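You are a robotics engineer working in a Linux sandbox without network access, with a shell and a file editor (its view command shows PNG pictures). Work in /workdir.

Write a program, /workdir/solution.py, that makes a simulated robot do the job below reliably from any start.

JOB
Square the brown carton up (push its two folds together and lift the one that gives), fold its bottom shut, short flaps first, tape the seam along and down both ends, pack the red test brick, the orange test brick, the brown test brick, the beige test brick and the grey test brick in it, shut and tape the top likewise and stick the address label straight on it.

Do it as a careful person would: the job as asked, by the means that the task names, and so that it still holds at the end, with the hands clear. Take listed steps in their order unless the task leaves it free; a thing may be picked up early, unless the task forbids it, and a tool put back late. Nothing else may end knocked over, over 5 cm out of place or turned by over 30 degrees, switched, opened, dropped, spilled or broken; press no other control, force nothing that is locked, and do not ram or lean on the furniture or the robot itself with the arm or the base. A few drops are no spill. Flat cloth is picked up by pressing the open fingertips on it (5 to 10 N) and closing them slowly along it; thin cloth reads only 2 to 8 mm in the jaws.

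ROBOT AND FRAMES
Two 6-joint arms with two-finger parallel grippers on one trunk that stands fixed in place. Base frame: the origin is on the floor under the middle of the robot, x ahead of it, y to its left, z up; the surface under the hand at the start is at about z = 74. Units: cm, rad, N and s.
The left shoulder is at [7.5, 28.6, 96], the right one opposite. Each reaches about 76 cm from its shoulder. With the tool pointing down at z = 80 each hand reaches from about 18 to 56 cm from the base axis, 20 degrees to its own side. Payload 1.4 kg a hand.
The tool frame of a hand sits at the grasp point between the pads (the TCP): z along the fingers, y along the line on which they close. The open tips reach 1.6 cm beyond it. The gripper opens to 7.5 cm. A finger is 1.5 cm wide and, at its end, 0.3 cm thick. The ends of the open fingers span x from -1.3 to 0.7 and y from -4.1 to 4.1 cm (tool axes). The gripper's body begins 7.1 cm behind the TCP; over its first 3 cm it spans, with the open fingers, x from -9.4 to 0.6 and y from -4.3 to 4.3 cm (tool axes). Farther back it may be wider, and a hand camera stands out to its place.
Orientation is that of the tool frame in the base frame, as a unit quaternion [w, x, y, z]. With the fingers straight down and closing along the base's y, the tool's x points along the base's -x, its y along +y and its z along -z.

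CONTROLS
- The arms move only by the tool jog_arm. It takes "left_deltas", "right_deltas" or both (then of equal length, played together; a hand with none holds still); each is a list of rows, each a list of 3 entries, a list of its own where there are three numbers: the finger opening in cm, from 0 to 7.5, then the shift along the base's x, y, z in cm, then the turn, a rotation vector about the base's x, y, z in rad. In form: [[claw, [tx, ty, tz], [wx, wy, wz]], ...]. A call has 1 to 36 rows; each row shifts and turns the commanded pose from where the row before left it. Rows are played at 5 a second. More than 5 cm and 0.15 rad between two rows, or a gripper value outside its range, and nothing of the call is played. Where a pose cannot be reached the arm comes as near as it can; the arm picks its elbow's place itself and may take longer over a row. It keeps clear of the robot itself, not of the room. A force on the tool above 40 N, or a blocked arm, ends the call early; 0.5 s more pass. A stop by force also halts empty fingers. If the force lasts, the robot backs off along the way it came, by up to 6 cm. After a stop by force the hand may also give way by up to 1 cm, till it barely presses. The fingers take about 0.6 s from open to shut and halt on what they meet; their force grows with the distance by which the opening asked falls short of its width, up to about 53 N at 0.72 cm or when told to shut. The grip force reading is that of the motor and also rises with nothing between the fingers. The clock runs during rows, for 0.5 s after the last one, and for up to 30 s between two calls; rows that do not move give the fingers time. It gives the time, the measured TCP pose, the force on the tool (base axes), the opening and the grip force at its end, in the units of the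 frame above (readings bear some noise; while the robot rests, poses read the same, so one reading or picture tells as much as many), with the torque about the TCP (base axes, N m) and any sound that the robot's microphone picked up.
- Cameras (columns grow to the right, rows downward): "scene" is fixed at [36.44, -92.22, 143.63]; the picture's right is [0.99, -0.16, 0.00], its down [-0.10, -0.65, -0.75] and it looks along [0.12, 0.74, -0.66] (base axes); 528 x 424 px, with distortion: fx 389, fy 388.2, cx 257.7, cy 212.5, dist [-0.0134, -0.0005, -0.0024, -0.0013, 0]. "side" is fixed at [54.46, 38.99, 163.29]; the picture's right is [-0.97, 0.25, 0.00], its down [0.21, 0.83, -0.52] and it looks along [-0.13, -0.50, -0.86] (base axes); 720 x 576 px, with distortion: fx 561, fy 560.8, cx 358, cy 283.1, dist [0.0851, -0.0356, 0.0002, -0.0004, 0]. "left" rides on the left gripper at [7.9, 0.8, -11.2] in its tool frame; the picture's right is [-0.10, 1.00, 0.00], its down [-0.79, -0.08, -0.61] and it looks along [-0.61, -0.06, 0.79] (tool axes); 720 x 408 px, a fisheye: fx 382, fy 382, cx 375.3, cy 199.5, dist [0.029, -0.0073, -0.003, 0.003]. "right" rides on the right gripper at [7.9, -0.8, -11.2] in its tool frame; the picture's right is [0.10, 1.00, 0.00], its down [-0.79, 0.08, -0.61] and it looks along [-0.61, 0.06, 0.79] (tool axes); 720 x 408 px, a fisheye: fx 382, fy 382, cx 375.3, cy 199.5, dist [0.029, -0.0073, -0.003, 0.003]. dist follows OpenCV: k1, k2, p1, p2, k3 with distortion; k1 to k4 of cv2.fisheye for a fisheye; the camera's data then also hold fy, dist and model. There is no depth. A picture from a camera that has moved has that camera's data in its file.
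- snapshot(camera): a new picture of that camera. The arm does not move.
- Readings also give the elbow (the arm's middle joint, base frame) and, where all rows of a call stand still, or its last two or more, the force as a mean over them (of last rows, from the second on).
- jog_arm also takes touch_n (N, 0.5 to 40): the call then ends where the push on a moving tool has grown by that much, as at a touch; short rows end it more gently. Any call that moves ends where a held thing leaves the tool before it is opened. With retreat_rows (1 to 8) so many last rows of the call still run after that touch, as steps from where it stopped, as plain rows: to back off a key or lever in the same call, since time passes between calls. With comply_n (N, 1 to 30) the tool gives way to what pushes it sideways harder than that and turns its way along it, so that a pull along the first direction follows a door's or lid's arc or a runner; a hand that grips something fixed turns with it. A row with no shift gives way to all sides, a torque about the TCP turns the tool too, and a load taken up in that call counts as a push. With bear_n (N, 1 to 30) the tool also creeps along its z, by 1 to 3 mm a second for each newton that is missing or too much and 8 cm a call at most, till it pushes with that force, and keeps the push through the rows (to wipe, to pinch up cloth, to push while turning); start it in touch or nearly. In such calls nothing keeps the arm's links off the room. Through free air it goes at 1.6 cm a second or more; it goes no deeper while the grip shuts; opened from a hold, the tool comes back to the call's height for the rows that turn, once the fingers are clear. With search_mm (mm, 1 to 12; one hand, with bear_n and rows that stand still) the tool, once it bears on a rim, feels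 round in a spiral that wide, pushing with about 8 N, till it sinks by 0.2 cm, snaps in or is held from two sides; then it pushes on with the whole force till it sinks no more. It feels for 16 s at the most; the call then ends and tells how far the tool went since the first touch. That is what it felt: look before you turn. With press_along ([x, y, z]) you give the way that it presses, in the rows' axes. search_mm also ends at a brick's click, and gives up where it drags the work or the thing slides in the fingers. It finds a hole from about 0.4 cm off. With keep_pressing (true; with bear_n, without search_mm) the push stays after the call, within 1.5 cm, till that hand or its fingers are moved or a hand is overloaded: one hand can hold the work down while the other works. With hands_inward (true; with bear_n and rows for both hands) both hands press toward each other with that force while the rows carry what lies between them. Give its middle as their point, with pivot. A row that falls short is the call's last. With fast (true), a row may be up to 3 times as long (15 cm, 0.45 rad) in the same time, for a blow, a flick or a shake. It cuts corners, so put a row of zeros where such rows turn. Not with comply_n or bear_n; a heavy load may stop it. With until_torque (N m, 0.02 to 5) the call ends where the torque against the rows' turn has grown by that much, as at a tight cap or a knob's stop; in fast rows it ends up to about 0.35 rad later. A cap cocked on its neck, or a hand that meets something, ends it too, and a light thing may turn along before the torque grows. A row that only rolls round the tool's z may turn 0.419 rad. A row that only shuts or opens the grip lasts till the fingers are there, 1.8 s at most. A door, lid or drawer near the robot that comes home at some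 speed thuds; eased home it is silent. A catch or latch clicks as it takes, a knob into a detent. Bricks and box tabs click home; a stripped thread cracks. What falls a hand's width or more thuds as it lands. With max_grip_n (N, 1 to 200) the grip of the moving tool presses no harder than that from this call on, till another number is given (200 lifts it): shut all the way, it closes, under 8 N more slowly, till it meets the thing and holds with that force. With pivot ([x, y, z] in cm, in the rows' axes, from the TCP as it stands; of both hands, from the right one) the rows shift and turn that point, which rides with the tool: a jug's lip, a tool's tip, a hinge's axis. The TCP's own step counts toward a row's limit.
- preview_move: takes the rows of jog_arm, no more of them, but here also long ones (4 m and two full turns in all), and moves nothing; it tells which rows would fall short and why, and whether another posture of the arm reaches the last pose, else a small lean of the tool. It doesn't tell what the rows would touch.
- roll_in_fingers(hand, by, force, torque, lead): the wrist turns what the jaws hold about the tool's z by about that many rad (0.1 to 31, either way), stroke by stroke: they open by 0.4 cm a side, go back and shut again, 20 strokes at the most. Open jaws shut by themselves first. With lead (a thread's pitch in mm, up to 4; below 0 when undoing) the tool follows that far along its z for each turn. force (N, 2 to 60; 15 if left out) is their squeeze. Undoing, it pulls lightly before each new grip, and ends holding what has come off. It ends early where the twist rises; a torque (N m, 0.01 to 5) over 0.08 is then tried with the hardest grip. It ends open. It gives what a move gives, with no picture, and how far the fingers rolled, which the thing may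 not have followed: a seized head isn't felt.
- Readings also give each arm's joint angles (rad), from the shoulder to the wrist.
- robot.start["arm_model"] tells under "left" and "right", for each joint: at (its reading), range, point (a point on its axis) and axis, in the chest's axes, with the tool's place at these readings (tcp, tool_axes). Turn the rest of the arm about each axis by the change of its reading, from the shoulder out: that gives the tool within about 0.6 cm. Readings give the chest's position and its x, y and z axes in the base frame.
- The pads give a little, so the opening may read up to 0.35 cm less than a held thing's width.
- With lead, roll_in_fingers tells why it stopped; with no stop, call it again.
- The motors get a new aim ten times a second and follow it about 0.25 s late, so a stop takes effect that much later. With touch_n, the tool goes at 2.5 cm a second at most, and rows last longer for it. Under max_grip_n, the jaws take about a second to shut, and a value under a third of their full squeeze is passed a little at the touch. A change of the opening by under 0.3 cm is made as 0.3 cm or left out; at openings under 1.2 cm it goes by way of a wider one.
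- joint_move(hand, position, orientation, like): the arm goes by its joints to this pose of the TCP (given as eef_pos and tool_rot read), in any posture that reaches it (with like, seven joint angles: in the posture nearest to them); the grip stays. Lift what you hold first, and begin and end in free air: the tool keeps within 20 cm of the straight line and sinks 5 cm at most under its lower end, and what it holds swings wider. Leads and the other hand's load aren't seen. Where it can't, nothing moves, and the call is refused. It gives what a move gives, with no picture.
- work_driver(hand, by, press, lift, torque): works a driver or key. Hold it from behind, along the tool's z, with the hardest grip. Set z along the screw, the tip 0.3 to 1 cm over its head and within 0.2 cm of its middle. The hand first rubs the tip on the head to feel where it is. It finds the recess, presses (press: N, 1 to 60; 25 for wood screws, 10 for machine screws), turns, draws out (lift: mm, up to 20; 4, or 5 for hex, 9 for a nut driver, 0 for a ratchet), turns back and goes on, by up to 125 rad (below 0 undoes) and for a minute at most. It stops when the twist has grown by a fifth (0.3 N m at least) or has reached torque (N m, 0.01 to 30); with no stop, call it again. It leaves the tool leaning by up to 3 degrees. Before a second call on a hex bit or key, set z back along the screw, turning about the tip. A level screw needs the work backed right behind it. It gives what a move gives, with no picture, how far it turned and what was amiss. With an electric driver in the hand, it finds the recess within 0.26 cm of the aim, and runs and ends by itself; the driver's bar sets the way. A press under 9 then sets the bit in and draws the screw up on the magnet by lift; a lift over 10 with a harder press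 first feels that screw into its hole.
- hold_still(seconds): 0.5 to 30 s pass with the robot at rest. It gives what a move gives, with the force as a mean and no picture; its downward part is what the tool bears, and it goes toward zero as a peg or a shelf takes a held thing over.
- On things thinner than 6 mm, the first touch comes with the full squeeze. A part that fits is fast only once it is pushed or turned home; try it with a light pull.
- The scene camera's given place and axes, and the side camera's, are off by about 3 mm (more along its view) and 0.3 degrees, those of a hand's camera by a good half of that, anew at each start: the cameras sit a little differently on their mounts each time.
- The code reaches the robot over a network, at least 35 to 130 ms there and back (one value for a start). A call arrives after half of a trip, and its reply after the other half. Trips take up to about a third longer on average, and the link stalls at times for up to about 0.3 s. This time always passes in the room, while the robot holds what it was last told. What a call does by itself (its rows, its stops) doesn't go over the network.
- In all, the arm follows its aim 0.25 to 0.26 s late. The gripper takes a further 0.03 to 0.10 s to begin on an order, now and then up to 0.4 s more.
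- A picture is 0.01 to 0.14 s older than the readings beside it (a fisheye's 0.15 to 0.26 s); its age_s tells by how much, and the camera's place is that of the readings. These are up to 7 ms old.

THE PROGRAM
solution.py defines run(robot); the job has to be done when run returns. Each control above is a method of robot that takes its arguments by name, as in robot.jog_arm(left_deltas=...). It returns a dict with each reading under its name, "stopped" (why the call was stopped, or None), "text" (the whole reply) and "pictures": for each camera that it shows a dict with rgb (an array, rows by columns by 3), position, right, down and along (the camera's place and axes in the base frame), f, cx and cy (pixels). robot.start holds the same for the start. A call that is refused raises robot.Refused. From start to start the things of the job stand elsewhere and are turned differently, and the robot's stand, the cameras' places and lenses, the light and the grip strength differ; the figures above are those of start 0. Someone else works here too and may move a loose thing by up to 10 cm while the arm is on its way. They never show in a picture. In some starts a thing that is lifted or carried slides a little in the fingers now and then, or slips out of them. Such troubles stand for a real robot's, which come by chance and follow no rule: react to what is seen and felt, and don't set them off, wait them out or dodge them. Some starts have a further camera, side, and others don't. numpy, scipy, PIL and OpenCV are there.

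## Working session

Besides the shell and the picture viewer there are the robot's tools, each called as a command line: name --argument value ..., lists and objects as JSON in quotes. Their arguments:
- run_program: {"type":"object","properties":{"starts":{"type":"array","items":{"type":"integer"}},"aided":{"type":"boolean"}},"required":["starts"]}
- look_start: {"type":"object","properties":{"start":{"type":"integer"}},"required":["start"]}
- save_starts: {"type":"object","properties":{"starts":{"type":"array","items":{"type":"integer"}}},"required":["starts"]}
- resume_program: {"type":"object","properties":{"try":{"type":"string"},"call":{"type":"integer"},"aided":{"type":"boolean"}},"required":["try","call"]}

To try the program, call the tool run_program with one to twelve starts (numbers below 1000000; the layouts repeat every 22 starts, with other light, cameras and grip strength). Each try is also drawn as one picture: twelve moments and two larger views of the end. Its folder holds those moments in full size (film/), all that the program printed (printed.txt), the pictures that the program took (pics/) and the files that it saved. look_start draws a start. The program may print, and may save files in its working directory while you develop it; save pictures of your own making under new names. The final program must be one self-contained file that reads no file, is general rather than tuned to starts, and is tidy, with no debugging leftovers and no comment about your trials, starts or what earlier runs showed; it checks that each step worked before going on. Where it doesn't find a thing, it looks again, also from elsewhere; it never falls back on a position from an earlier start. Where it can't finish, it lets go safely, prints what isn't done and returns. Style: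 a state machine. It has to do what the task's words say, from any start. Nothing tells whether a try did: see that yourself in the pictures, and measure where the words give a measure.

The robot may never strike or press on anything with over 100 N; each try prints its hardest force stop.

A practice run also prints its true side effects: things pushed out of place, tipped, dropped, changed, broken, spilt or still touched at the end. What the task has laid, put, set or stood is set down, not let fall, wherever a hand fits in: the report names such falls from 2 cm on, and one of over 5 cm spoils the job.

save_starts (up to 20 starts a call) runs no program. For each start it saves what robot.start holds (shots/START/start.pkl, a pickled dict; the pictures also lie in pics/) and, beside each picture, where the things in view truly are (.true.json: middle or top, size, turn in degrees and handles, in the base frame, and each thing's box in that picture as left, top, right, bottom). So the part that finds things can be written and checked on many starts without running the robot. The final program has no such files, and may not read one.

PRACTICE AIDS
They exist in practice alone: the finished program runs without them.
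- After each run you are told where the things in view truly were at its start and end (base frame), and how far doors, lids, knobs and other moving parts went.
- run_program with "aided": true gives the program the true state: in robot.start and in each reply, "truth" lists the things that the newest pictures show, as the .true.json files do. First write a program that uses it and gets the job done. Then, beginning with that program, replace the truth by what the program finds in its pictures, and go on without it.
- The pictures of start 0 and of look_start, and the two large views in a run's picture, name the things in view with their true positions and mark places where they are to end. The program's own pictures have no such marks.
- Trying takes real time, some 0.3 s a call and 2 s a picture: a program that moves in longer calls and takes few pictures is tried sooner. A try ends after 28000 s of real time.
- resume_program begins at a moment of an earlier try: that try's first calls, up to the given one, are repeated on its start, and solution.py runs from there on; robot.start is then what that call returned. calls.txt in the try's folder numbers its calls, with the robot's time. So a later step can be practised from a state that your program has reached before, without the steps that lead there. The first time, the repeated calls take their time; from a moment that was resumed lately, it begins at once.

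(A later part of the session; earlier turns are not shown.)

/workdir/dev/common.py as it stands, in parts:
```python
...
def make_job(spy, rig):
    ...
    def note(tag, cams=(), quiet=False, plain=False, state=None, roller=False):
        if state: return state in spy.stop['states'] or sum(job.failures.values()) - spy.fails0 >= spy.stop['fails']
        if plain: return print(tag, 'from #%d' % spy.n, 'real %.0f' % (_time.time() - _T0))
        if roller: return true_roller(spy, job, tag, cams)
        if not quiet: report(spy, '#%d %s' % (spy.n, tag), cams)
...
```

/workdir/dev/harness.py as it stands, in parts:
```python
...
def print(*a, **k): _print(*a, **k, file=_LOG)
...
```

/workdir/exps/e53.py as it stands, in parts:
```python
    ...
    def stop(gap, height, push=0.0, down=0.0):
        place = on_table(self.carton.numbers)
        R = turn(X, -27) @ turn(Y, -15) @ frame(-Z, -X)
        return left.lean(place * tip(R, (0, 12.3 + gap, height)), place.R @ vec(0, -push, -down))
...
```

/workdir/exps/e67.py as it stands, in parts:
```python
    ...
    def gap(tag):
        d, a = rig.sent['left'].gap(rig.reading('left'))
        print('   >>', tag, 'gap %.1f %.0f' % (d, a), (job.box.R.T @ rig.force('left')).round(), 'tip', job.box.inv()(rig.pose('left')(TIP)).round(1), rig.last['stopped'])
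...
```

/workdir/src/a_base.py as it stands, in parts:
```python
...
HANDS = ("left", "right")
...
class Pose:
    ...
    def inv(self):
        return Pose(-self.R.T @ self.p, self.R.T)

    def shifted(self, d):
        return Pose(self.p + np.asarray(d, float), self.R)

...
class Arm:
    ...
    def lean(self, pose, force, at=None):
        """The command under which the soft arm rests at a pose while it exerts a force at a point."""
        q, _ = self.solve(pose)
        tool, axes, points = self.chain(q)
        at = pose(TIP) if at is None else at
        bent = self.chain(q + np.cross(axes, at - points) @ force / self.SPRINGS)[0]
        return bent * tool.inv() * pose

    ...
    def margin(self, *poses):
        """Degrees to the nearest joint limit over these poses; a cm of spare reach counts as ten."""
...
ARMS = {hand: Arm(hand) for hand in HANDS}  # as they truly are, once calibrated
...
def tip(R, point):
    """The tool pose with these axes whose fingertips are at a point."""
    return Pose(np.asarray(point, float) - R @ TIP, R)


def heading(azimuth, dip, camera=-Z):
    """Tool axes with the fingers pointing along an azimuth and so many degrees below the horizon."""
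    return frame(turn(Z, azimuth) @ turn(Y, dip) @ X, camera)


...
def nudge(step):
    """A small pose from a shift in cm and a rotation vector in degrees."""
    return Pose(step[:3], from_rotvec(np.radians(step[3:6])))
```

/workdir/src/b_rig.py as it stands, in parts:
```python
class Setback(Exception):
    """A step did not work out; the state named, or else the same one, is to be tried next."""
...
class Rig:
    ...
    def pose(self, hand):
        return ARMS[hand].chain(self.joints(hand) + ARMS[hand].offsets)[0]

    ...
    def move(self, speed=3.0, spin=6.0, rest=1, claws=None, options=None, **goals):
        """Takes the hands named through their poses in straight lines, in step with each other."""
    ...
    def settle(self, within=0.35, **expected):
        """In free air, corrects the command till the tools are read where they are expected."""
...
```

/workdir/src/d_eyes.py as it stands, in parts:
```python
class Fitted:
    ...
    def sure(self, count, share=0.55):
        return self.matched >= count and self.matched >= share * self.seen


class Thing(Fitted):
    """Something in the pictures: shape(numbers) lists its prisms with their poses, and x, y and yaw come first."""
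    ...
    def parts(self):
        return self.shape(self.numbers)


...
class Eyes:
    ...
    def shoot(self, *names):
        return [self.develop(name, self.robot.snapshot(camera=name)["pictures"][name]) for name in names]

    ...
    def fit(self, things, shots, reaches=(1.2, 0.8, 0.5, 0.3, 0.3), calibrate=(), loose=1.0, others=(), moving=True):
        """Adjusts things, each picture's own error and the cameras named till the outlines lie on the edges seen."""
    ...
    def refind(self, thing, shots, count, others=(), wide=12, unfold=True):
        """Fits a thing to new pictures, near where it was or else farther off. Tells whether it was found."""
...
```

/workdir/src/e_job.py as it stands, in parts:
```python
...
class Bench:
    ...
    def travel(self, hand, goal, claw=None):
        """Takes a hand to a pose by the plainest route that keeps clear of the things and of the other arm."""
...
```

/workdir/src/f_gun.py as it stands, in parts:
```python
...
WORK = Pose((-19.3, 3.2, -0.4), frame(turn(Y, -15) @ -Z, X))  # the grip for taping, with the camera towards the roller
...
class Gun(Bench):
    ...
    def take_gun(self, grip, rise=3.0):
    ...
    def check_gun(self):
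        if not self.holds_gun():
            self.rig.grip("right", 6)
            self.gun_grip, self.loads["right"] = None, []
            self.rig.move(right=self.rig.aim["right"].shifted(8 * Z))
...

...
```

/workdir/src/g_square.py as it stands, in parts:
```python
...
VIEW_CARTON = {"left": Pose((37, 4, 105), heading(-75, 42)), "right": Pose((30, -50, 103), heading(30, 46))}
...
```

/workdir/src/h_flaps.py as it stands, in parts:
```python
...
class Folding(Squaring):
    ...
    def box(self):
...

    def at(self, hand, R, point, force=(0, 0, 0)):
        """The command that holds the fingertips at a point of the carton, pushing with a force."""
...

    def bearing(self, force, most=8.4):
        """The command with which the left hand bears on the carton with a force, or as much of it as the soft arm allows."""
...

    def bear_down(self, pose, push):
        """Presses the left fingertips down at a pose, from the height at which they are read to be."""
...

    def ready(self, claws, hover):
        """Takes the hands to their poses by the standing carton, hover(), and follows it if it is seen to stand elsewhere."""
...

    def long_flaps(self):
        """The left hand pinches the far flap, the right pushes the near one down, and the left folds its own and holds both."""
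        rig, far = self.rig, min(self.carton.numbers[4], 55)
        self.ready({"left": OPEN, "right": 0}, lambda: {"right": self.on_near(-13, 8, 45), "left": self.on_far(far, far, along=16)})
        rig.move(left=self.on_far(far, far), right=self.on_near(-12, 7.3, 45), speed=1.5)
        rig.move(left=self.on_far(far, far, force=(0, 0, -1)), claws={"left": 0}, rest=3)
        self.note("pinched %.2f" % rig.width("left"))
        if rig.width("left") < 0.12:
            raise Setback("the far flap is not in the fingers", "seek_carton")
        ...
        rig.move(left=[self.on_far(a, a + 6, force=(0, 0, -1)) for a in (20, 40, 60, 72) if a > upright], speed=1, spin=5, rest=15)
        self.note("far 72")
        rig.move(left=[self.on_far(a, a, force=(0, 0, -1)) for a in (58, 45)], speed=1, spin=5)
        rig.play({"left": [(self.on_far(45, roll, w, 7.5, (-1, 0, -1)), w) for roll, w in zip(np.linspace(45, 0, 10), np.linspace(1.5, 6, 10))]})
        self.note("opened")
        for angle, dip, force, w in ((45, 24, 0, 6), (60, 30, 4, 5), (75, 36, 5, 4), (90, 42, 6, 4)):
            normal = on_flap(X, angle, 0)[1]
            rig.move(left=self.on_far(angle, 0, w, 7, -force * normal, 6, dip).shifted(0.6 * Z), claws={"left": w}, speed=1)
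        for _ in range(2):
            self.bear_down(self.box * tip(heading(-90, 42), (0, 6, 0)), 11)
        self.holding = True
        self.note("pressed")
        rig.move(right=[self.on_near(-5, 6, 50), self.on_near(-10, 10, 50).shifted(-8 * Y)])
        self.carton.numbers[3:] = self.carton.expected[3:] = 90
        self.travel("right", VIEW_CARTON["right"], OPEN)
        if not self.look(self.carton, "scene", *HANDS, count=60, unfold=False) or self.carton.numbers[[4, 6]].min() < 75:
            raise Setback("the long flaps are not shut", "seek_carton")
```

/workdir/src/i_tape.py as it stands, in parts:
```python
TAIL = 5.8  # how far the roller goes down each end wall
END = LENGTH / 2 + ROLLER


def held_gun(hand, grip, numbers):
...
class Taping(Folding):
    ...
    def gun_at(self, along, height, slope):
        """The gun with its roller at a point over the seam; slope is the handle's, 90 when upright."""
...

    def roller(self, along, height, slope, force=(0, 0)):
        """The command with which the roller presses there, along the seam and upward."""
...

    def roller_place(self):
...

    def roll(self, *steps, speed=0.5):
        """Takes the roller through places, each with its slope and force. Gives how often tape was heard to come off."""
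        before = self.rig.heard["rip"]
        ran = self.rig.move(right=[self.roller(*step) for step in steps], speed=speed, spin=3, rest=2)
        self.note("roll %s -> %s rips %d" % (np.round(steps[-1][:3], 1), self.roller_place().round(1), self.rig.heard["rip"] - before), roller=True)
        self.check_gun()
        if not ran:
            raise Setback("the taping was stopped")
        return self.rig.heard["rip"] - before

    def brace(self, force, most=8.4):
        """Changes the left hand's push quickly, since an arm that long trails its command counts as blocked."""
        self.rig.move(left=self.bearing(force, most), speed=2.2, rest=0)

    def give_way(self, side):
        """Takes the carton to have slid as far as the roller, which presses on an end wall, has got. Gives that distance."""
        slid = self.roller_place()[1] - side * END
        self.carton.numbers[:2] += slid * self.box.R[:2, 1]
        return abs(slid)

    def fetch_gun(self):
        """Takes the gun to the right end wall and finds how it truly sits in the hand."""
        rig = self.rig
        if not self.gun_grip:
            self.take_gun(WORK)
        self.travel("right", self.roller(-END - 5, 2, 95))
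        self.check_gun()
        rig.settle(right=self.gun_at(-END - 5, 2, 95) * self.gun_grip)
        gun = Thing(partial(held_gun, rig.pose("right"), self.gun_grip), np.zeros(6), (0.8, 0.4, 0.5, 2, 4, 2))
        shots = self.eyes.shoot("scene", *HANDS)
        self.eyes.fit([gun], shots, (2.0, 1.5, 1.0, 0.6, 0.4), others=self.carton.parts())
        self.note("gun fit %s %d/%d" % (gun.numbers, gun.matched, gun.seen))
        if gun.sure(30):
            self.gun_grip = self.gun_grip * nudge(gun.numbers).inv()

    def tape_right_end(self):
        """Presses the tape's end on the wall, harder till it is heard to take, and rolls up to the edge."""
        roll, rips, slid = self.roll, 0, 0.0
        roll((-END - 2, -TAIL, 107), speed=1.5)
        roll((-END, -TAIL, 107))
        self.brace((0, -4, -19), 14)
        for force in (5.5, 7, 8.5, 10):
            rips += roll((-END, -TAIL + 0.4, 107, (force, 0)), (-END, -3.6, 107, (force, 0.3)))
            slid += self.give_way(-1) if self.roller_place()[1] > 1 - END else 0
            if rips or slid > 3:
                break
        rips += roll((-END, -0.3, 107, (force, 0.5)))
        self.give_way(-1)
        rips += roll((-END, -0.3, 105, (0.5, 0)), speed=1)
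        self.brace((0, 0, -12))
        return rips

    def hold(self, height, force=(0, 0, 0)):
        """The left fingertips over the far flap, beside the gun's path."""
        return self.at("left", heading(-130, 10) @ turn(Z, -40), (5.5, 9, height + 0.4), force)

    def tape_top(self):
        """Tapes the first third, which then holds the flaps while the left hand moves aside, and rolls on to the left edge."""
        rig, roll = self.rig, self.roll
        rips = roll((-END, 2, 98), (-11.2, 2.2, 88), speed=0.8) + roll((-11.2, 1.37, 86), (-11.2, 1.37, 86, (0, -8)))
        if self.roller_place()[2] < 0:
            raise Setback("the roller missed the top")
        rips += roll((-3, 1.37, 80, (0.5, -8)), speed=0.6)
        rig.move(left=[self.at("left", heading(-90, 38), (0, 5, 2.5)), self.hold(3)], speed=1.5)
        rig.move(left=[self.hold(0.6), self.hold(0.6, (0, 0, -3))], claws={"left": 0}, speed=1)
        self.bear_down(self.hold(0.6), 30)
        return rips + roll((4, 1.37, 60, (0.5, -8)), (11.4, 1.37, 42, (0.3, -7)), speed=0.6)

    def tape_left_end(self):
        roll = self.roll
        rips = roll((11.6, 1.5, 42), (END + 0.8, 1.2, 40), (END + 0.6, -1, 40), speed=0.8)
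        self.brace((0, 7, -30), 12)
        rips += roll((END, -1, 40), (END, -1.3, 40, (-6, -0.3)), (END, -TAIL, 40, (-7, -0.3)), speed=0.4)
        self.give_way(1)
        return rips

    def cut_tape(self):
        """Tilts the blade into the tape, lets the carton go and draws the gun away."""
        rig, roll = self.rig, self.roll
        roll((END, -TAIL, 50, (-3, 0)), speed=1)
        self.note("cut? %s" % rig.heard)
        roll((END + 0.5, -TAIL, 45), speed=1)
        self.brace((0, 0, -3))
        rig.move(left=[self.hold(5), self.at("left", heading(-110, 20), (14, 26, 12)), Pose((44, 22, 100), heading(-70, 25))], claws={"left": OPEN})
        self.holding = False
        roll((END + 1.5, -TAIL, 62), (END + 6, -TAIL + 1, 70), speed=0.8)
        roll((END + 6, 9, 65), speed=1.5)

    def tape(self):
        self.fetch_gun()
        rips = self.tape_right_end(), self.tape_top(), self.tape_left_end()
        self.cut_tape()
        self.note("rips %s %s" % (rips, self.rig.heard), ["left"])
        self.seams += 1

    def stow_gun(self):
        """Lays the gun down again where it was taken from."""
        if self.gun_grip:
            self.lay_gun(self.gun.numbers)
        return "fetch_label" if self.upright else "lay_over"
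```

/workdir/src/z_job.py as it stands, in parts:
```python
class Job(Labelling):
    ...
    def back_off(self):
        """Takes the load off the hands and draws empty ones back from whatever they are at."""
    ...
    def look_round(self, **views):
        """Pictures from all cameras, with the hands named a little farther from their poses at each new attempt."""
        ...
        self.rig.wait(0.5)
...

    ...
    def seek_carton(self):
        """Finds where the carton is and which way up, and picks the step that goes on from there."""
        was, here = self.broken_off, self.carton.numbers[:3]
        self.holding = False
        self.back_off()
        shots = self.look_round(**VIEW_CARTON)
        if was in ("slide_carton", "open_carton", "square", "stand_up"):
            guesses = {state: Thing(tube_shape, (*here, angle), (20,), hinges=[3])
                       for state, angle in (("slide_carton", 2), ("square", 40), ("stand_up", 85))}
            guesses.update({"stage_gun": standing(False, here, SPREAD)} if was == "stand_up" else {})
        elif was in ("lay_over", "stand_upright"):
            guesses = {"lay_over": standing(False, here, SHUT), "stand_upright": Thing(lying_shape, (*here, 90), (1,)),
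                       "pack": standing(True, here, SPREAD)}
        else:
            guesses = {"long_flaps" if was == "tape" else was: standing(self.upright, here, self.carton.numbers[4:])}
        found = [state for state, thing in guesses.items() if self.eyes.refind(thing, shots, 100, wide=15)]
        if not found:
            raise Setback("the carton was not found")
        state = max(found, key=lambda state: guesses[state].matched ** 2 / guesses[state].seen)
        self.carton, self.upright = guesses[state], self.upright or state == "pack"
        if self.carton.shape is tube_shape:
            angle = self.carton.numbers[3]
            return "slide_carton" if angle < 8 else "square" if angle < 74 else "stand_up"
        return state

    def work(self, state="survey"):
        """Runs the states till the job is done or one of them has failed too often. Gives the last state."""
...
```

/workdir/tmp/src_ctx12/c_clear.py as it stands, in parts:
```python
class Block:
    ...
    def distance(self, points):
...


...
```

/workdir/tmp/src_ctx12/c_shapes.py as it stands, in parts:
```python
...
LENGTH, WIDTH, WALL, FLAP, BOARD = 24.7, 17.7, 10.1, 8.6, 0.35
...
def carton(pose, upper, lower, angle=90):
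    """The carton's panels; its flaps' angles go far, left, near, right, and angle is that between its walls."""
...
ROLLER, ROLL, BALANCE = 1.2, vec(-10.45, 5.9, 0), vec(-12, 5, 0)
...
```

```bash
cd /workdir && python3 - <<'E'
import re
p='src/h_flaps.py'; s=open(p).read()
s=s.replace('''        for _ in range(2):
            self.bear_down(self.box * tip(heading(-90, 42), (0, 6, 0)), 11)
        self.holding = True
''','''        for pose in (self.box * tip(heading(-90, 42), (0, 6, 0)), self.on_seam(), self.on_seam()):
            self.bear_down(pose, 10)
        self.holding = True
''')
s=s.replace('''    def long_flaps(self):''','''    def on_seam(self):
        """The left fingertips astride the seam near its left end, as steep as reach allows, since the arm is stiffer so."""
        poses = [self.box * tip(heading(-90, dip), (0, 9, 0)) for dip in (56, 52, 48, 42)]
        return next((pose for pose in poses if ARMS["left"].margin(pose) > 12), poses[-1])

    def long_flaps(self):''')
open(p,'w').write(s)
p='src/i_tape.py'; s=open(p).read()
a=s.index('    def brace(self'); b=s.index('    def give_way')
s=s[:a]+'''    def brace(self, force):
        """Changes the left hand's push on the carton."""
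        if not self.rig.move(left=self.bearing(force), speed=1.5):
            raise Setback("the left hand could not bear on the carton")

'''+s[b:]
s=s.replace('''    def roll(self, *steps, speed=0.5):
        """Takes the roller through places, each with its slope and force. Gives how often tape was heard to come off."""
        before = self.rig.heard["rip"]
        ran = self.rig.move(right=[self.roller(*step) for step in steps], speed=speed, spin=3, rest=2)
''','''    def roll(self, *steps, speed=0.5, **left):
        """Takes the roller through places, each with its slope and force. Gives how often tape was heard to come off."""
        before = self.rig.heard["rip"]
        ran = self.rig.move(right=[self.roller(*step) for step in steps], speed=speed, spin=3, rest=2, **left)
''')
s=s.replace('''        """Takes the carton to have slid as far as the roller, which presses on an end wall, has got. Gives that distance."""
        slid = self.roller_place()[1] - side * END
        self.carton.numbers[:2] += slid * self.box.R[:2, 1]
        return abs(slid)
''','''        """Takes the carton to have slid as far as the roller, which presses on an end wall, has got."""
        slid = self.roller_place()[1] - side * END
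        self.carton.numbers[:2] += slid * self.box.R[:2, 1]
        if abs(slid) > 4:
            raise Setback("the carton slid away under the roller", "seek_carton")
''')
a=s.index('    def fetch_gun'); b=s.index('    def hold(self')
s=s[:a]+'''    def fetch_gun(self):
        """Takes the gun to the right end wall, and finds how it truly sits in the hand and where that wall is."""
        rig, before = self.rig, self.box
        if not self.gun_grip:
            self.take_gun(WORK)
        self.travel("right", self.roller(-END - 5, 2, 95))
        self.check_gun()
        rig.settle(right=self.gun_at(-END - 5, 2, 95) * self.gun_grip)
        gun = Thing(partial(held_gun, rig.pose("right"), self.gun_grip), np.zeros(6), (0.8, 0.4, 0.5, 2, 4, 2))
        shots = self.eyes.shoot("scene", *HANDS)
        self.eyes.fit([gun], shots, (2.0, 1.5, 1.0, 0.6, 0.4), others=self.carton.parts())
        self.note("gun fit %s %d/%d" % (gun.numbers, gun.matched, gun.seen))
        if gun.sure(30):
            self.gun_grip = self.gun_grip * nudge(gun.numbers).inv()
        if not self.eyes.refind(self.carton, shots, 40, gun.parts(), unfold=False) or np.greater(before.gap(self.box), (3, 8)).any():
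            raise Setback("the carton was not where it had been", "seek_carton")

    def hold_flaps(self):
        """Sets the left fingertips on flaps that tape already keeps shut."""
        self.ready({"left": 4}, lambda: {"left": self.on_seam().shifted(5 * Z)})
        self.rig.move(left=[self.on_seam().shifted(Z), ARMS["left"].lean(self.on_seam(), -4 * Z)], speed=1, rest=2)
        self.bear_down(self.on_seam(), 10)
        self.holding = True

    def tape_right_end(self):
        """Presses the tape's end on the wall, against the left hand's push, and rolls up to the edge."""
        roll, force = self.roll, 7 + min(self.tries, 2)
        roll((-END - 2, -TAIL, 107), speed=1.5)
        roll((-END, -TAIL, 107), (-END, -TAIL, 107, (2.5, 0)), left=[self.bearing((0, -2, -20)), self.bearing((0, -9, -20))])
        roll((-END, -TAIL, 107, (force, 0)), speed=1)
        self.give_way(-1)
        roll((-END, -TAIL + 0.4, 107, (force, 0)), (-END, -0.3, 107, (force, 0.5)), speed=0.4)
        self.give_way(-1)
        roll((-END, -0.3, 105, (0.5, 0)), left=self.bearing((0, -1, -10)), speed=1)

'''+s[b:]
a=s.index('    def tape_top'); b=s.index('    def cut_tape')
s=s[:a]+'''    def tape_top(self):
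        """Tapes the first third, which then holds the flaps while the left hand moves aside, and rolls on to the left edge."""
        rig, roll = self.rig, self.roll
        roll((-END, 2, 98), (-11.2, 2.2, 88), speed=0.8)
        roll((-11.2, 1.37, 86), (-11.2, 1.37, 86, (0, -8)))
        if self.roller_place()[2] < 0:
            raise Setback("the roller missed the top")
        roll((-3, 1.37, 80, (0.5, -8)), speed=0.6)
        rig.move(left=[self.at("left", heading(-90, 45), (0, 7.5, 2.5)), self.hold(3)], speed=1.5)
        rig.move(left=[self.hold(0.6), self.hold(0.6, (0, 0, -3))], claws={"left": 0}, speed=1)
        self.bear_down(self.hold(0.6), 30)
        roll((4, 1.37, 60, (0.5, -8)), (11.4, 1.37, 42, (0.3, -7)), speed=0.6)

    def tape_left_end(self):
        roll, force = self.roll, 6 + min(self.tries, 2)
        roll((11.6, 1.5, 42), (END + 0.8, 1.2, 40), (END + 0.6, -0.8, 40), speed=0.8)
        roll((END, -0.8, 40), (END, -0.8, 40, (-2.5, 0)), left=[self.bearing((0, 1, -20)), self.bearing((0, 7, -20))])
        roll((END, -1, 40, (-force, -0.3)), (END, -TAIL, 40, (-force, -0.3)), speed=0.4)
        self.give_way(1)

'''+s[b:]
a=s.index('    def tape(self'); b=s.index('    def stow_gun')
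s=s[:a]+'''    def tape(self):
        """Runs the gun over the seam, and once more if too little tape was heard to come off the roll."""
        rips = self.rig.heard["rip"]
        if not self.holding:
            self.hold_flaps()
        self.fetch_gun()
        self.tape_right_end()
        self.tape_top()
        self.tape_left_end()
        self.cut_tape()
        self.note("rips %s" % self.rig.heard, ["left"])
        if rips < self.rig.heard["rip"] < RIPS:
            raise Setback("the tape has not taken everywhere")
        if self.rig.heard["rip"] < RIPS / 2:
            raise Setback("no tape came off the roll")
        self.rig.heard.clear()
        self.seams += 1

'''+s[b:]
s=s.replace('''END = LENGTH / 2 + ROLLER
''','''END = LENGTH / 2 + ROLLER
RIPS = 14  # the tape is heard to come off the roll about once in 2.5 cm
''')
s=s.replace('''        """Takes the roller through places, each with its slope and force. Gives how often tape was heard to come off."""
        before = self.rig.heard["rip"]
''','''        """Takes the roller through places, each with its slope and force."""
''').replace('''self.rig.heard["rip"] - before), roller=True)''','''self.rig.heard["rip"]), roller=True)''').replace('''        return self.rig.heard["rip"] - before
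''','')
open(p,'w').write(s)
p='src/z_job.py'; s=open(p).read()
s=s.replace('''        self.holding = False
        self.back_off()
        shots = self.look_round(**VIEW_CARTON)''','''        self.holding = False
        self.back_off()
        self.stow_gun()
        shots = self.look_round(**VIEW_CARTON)''')
s=s.replace('''guesses = {"long_flaps" if was == "tape" else was: standing''','''guesses = {was: standing''')
s=s.replace('''"square" if angle < 74 else "stand_up"
        return state''','''"square" if angle < 74 else "stand_up"
        return "long_flaps" if state == "tape" and self.carton.numbers[[4, 6]].min() < 72 else state''')
open(p,'w').write(s)
E
grep -n "def refind" -A42 src/d_eyes.py; grep -n "def inspect" -B2 -A14 src/g_square.py; grep -n "def standing" -A8 src/g_square.py src/c_shapes.py
dev/x 064_start154 197 <<'E'
def experiment(spy, rig):
    job = make_job(spy, rig); job.holding = True
    job.bear_down(job.on_seam(), 10); job.bear_down(job.on_seam(), 10)
    spy.stop.update(states=(), fails=3)
    print('== END', job.work('tape'), '#%d' % spy.n)
    spy.snapshot(camera='side')
E
```

```text
293:    def refind(self, thing, shots, count, others=(), wide=12, unfold=True):
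294-        """Fits a thing to new pictures, near where it was or else farther off. Tells whether it was found."""
295-        before, fits = thing.numbers.copy(), []
296-        for reach, spin, step in ((1.5, 6, 0.75), (wide, 5 * wide, 1.0)):
297-            thing.numbers, thing.expected = before.copy(), before.copy()
298-            self.best([thing], shots, reach, spin, step, others, unfold)
299-            if thing.sure(count, 0.75):
300-                return True
301-            if thing.sure(count):
302-                fits.append((thing.matched, thing.numbers))
303-        thing.numbers = max(fits, key=lambda fit: fit[0])[1] if fits else before
304-        return bool(fits)
305-
306-    def align(self, shot, things):
307-        """Finds where a hand's camera, not yet calibrated, stood towards things whose places are known."""
308-        parts = [part for thing in things for part in thing.parts()]
309-        along = np.arange(-6, 6.1, 0.75)
310-        shifts = np.array([(x, y, 0) for x in along for y in along])
311-        start, best = shot.place(self.errors[shot.name], np.zeros(6)), (-np.inf,)
312-        centre = np.r_[(start.p + start.R[:, 2] * 25)[:2], TABLE]
313-        for angle, rise in itertools.product((-5, 0, 5), (-2, 0, 2)):
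314-            shot.pose = start.turned(turn(Z, angle), centre).shifted(rise * Z)
315-            scores = shot.agreement(shot.probes(parts, 0.8), shifts)
316-            if scores.max() > best[0]:
317-                best = (scores.max(), shot.pose.shifted(-shifts[scores.argmax()]))
318-        change = start.inv() * best[1]
319-        shot.wobble = np.r_[change.p, np.degrees(rotvec(change.R))]
320-        self.fit(things, [shot], (2.0, 1.5, 1.2, 0.8), loose=25, moving=False)
321-
322-    def calibrate(self, things, shots):
323-        """Works out the errors of the cameras and arms from pictures of things that the fixed cameras have found."""
324-        for shot in shots:
325-            if shot.name in HANDS:
326-                self.align(shot, things)
327-        self.fit(things, shots, (1.0, 0.6, 0.4), loose=25)
328-        good = [shot for shot in shots if shot.name not in HANDS or shot.sure(60, 0.6)]
329-        self.fit(things, good, (0.5, 0.5), calibrate=tuple(self.errors))
330-        for shot in shots:
331-            shot.wobble[:] = 0
332-        self.fit(things, shots, (1.0, 0.6, 0.4, 0.3), calibrate=tuple(self.errors))
333-        for hand in HANDS:
334-            self.rig.calibrate(hand, self.errors[hand][6:])
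335-        for shot in shots:
208-        self.inspect()
209-
210:    def inspect(self):
211-        """Finds the standing carton's place and its flaps' angles."""
212-        for hand in reversed(HANDS):
213-            self.travel(hand, VIEW_CARTON[hand], OPEN)
214-        self.rig.wait(0.5)
215-        if not self.look(self.carton, "scene", *HANDS, count=100):
216-            raise Setback("the carton does not stand at the work place", "seek_carton")
217-        self.note("inspected")
src/g_square.py:8:def standing(upright, place, flaps):
src/g_square.py-9-    return Thing(partial(standing_shape, upright), (*place, 90 if upright else 85, *flaps), (1 if upright else 8, 15, 15, 15, 15), hinges=[4, 5, 6, 7])
src/g_square.py-10-
src/g_square.py-11-
src/g_square.py-12-def at_left_fold(place, gap=0.0, height=0.0, push=0.0, down=0.0, tilt=27):
src/g_square.py-13-    """The command that sets the closed left fingertips on the table by the flat carton's left fold."""
src/g_square.py-14-    R = turn(X, -tilt) @ turn(Y, -15) @ frame(-Z, -X)
src/g_square.py-15-    return ARMS["left"].lean(place * tip(R, (-1, 12.3 + gap, height)), place.R @ vec(0, -push, -down))
src/g_square.py-16-
--
src/c_shapes.py:149:def standing_shape(taped, numbers):
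src/c_shapes.py-150-    """After the place and the angle between the walls come the angles of the upper flaps."""
src/c_shapes.py-151-    return carton(rim(taped, numbers) * Pose((0, 8.5 * math.cos(math.radians(numbers[3])), 0)), numbers[4:], SHUT if taped else SPREAD, numbers[3])
src/c_shapes.py-152-
src/c_shapes.py-153-
src/c_shapes.py-154-def brick_shape(colour, numbers):
src/c_shapes.py-155-    return brick(on_table(numbers, BRICK[2] / 2), colour)
src/c_shapes.py-156-
src/c_shapes.py-157-
built e68
```

resume_program --try "064_start154" --call 197 --aided true

```text
start 154: the program ran to its end; ended at 1165 s after 332 calls; force stops 0; side effects: carton left top is still touched; carton front top is still touched; carton gun is still touched; picture: runs/070_start154/film.png
truly, at the start (base frame, cm): brown carton middle [46.6, -28.2, 74.2], turned -61.0 degrees; test brick middle [32.8, -7.7, 75.6], turned -122.0 degrees; brown carton inside top [42.7, -30.3, 82.8], turned -61.0 degrees; test brick middle [44.5, -3.2, 75.6], turned -171.0 degrees; test brick middle [46.0, 20.8, 75.6], turned 151.0 degrees; test brick middle [36.4, 11.6, 75.6], turned -100.0 degrees; test brick middle [45.9, 7.2, 75.6], turned -55.0 degrees; address label middle [58.7, -6.2, 81.5], turned -91.0 degrees; brown carton left bottom flap middle [37.0, -29.4, 74.9], turned to 0.0 degrees (shut 90.0, open 0.0); brown carton front bottom flap middle [38.3, -32.7, 74.2], turned to 0.0 degrees (shut 90.0, open 0.0); brown carton left wall middle [44.9, -25.1, 74.9], turned to 2.0 degrees (shut 90.0, open 0.0); brown carton left top flap middle [52.8, -20.8, 74.9], turned to 0.0 degrees (shut 90.0, open 0.0); brown carton front top flap middle [54.8, -23.7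, 74.2], turned to 0.0 degrees (shut 90.0, open 0.0); brown carton back bottom flap middle [46.5, -47.6, 75.2], turned to 0.0 degrees (shut 90.0, open 0.0); brown carton back wall middle [54.7, -43.1, 75.2], turned to 178.0 degrees (shut 90.0, open 0.0); brown carton right bottom flap middle [48.5, -50.5, 74.5], turned to -0.0 degrees (shut 90.0, open 0.0)
truly, at the end (base frame, cm): brown carton middle [59.9, -15.8, 79.2], turned -35.0 degrees; test brick middle [60.6, -25.2, 76.3], turned 137.0 degrees; test brick middle [57.1, -29.6, 76.3], turned 143.0 degrees; address label middle [58.7, -6.2, 81.5], turned -91.0 degrees; brown carton left top flap middle [48.5, -18.3, 83.3], turned to 98.5 degrees (shut 90.0, open 0.0); red tape gun middle [72.6, -35.7, 90.4], turned 109.0 degrees; brown carton left wall middle [45.0, -15.9, 79.2], turned to 89.7 degrees (shut 90.0, open 0.0); brown carton front top flap middle [59.5, -16.3, 88.6], turned to 9.2 degrees (shut 90.0, open 0.0); label feeder middle [61.3, -6.2, 77.7], turned -91.0 degrees; brown carton right top flap middle [61.5, -27.5, 84.9], turned to 76.9 degrees (shut 90.0, open 0.0); brown carton back top flap middle [50.0, -30.0, 88.6], turned to 1.3 degrees (shut 90.0, open 0.0); brown carton right wall middle [64.9, -29.9, 79.2], turned to 89.7 degrees (shut 90.0, open 0.0); brown carton back wall middle [50.0, -30.0, 79.2], turned to 90.3 degrees (shut 90.0, open 0.0); leaflet middle [85.1, -24.1, 87.3], turned -88.0 degrees
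truly, parts that move: brown carton left bottom flap turns from 90 (shut) to 0 (open) degrees: 0 at the start, 0 to 93.9 on the way, 89.7 at the end; brown carton front bottom flap turns from 90 (shut) to 0 (open) degrees: 0 at the start, 0 to 90.4 on the way, 90 at the end; brown carton left wall turns from 90 (shut) to 0 (open) degrees: 2 at the start, 2 to 90.2 on the way, 89.7 at the end; brown carton left top flap turns from 90 (shut) to 0 (open) degrees: 0 at the start, -0.1 to 133.2 on the way, 98.5 at the end; brown carton front top flap turns from 90 (shut) to 0 (open) degrees: 0 at the start, -14.6 to 18.7 on the way, 9.2 at the end; brown carton back bottom flap turns from 90 (shut) to 0 (open) degrees: 0 at the start, 0 to 90.3 on the way, 90 at the end; brown carton back wall turns from 90 (shut) to 0 (open) degrees: 178 at the start, 89.7 to 178 on the way, 90.3 at the end; brown carton right bottom flap turns from 90 (shut) to 0 (open) degrees: -0 at the start, -0 to 91.6 on the way, 89.7 at the end
```

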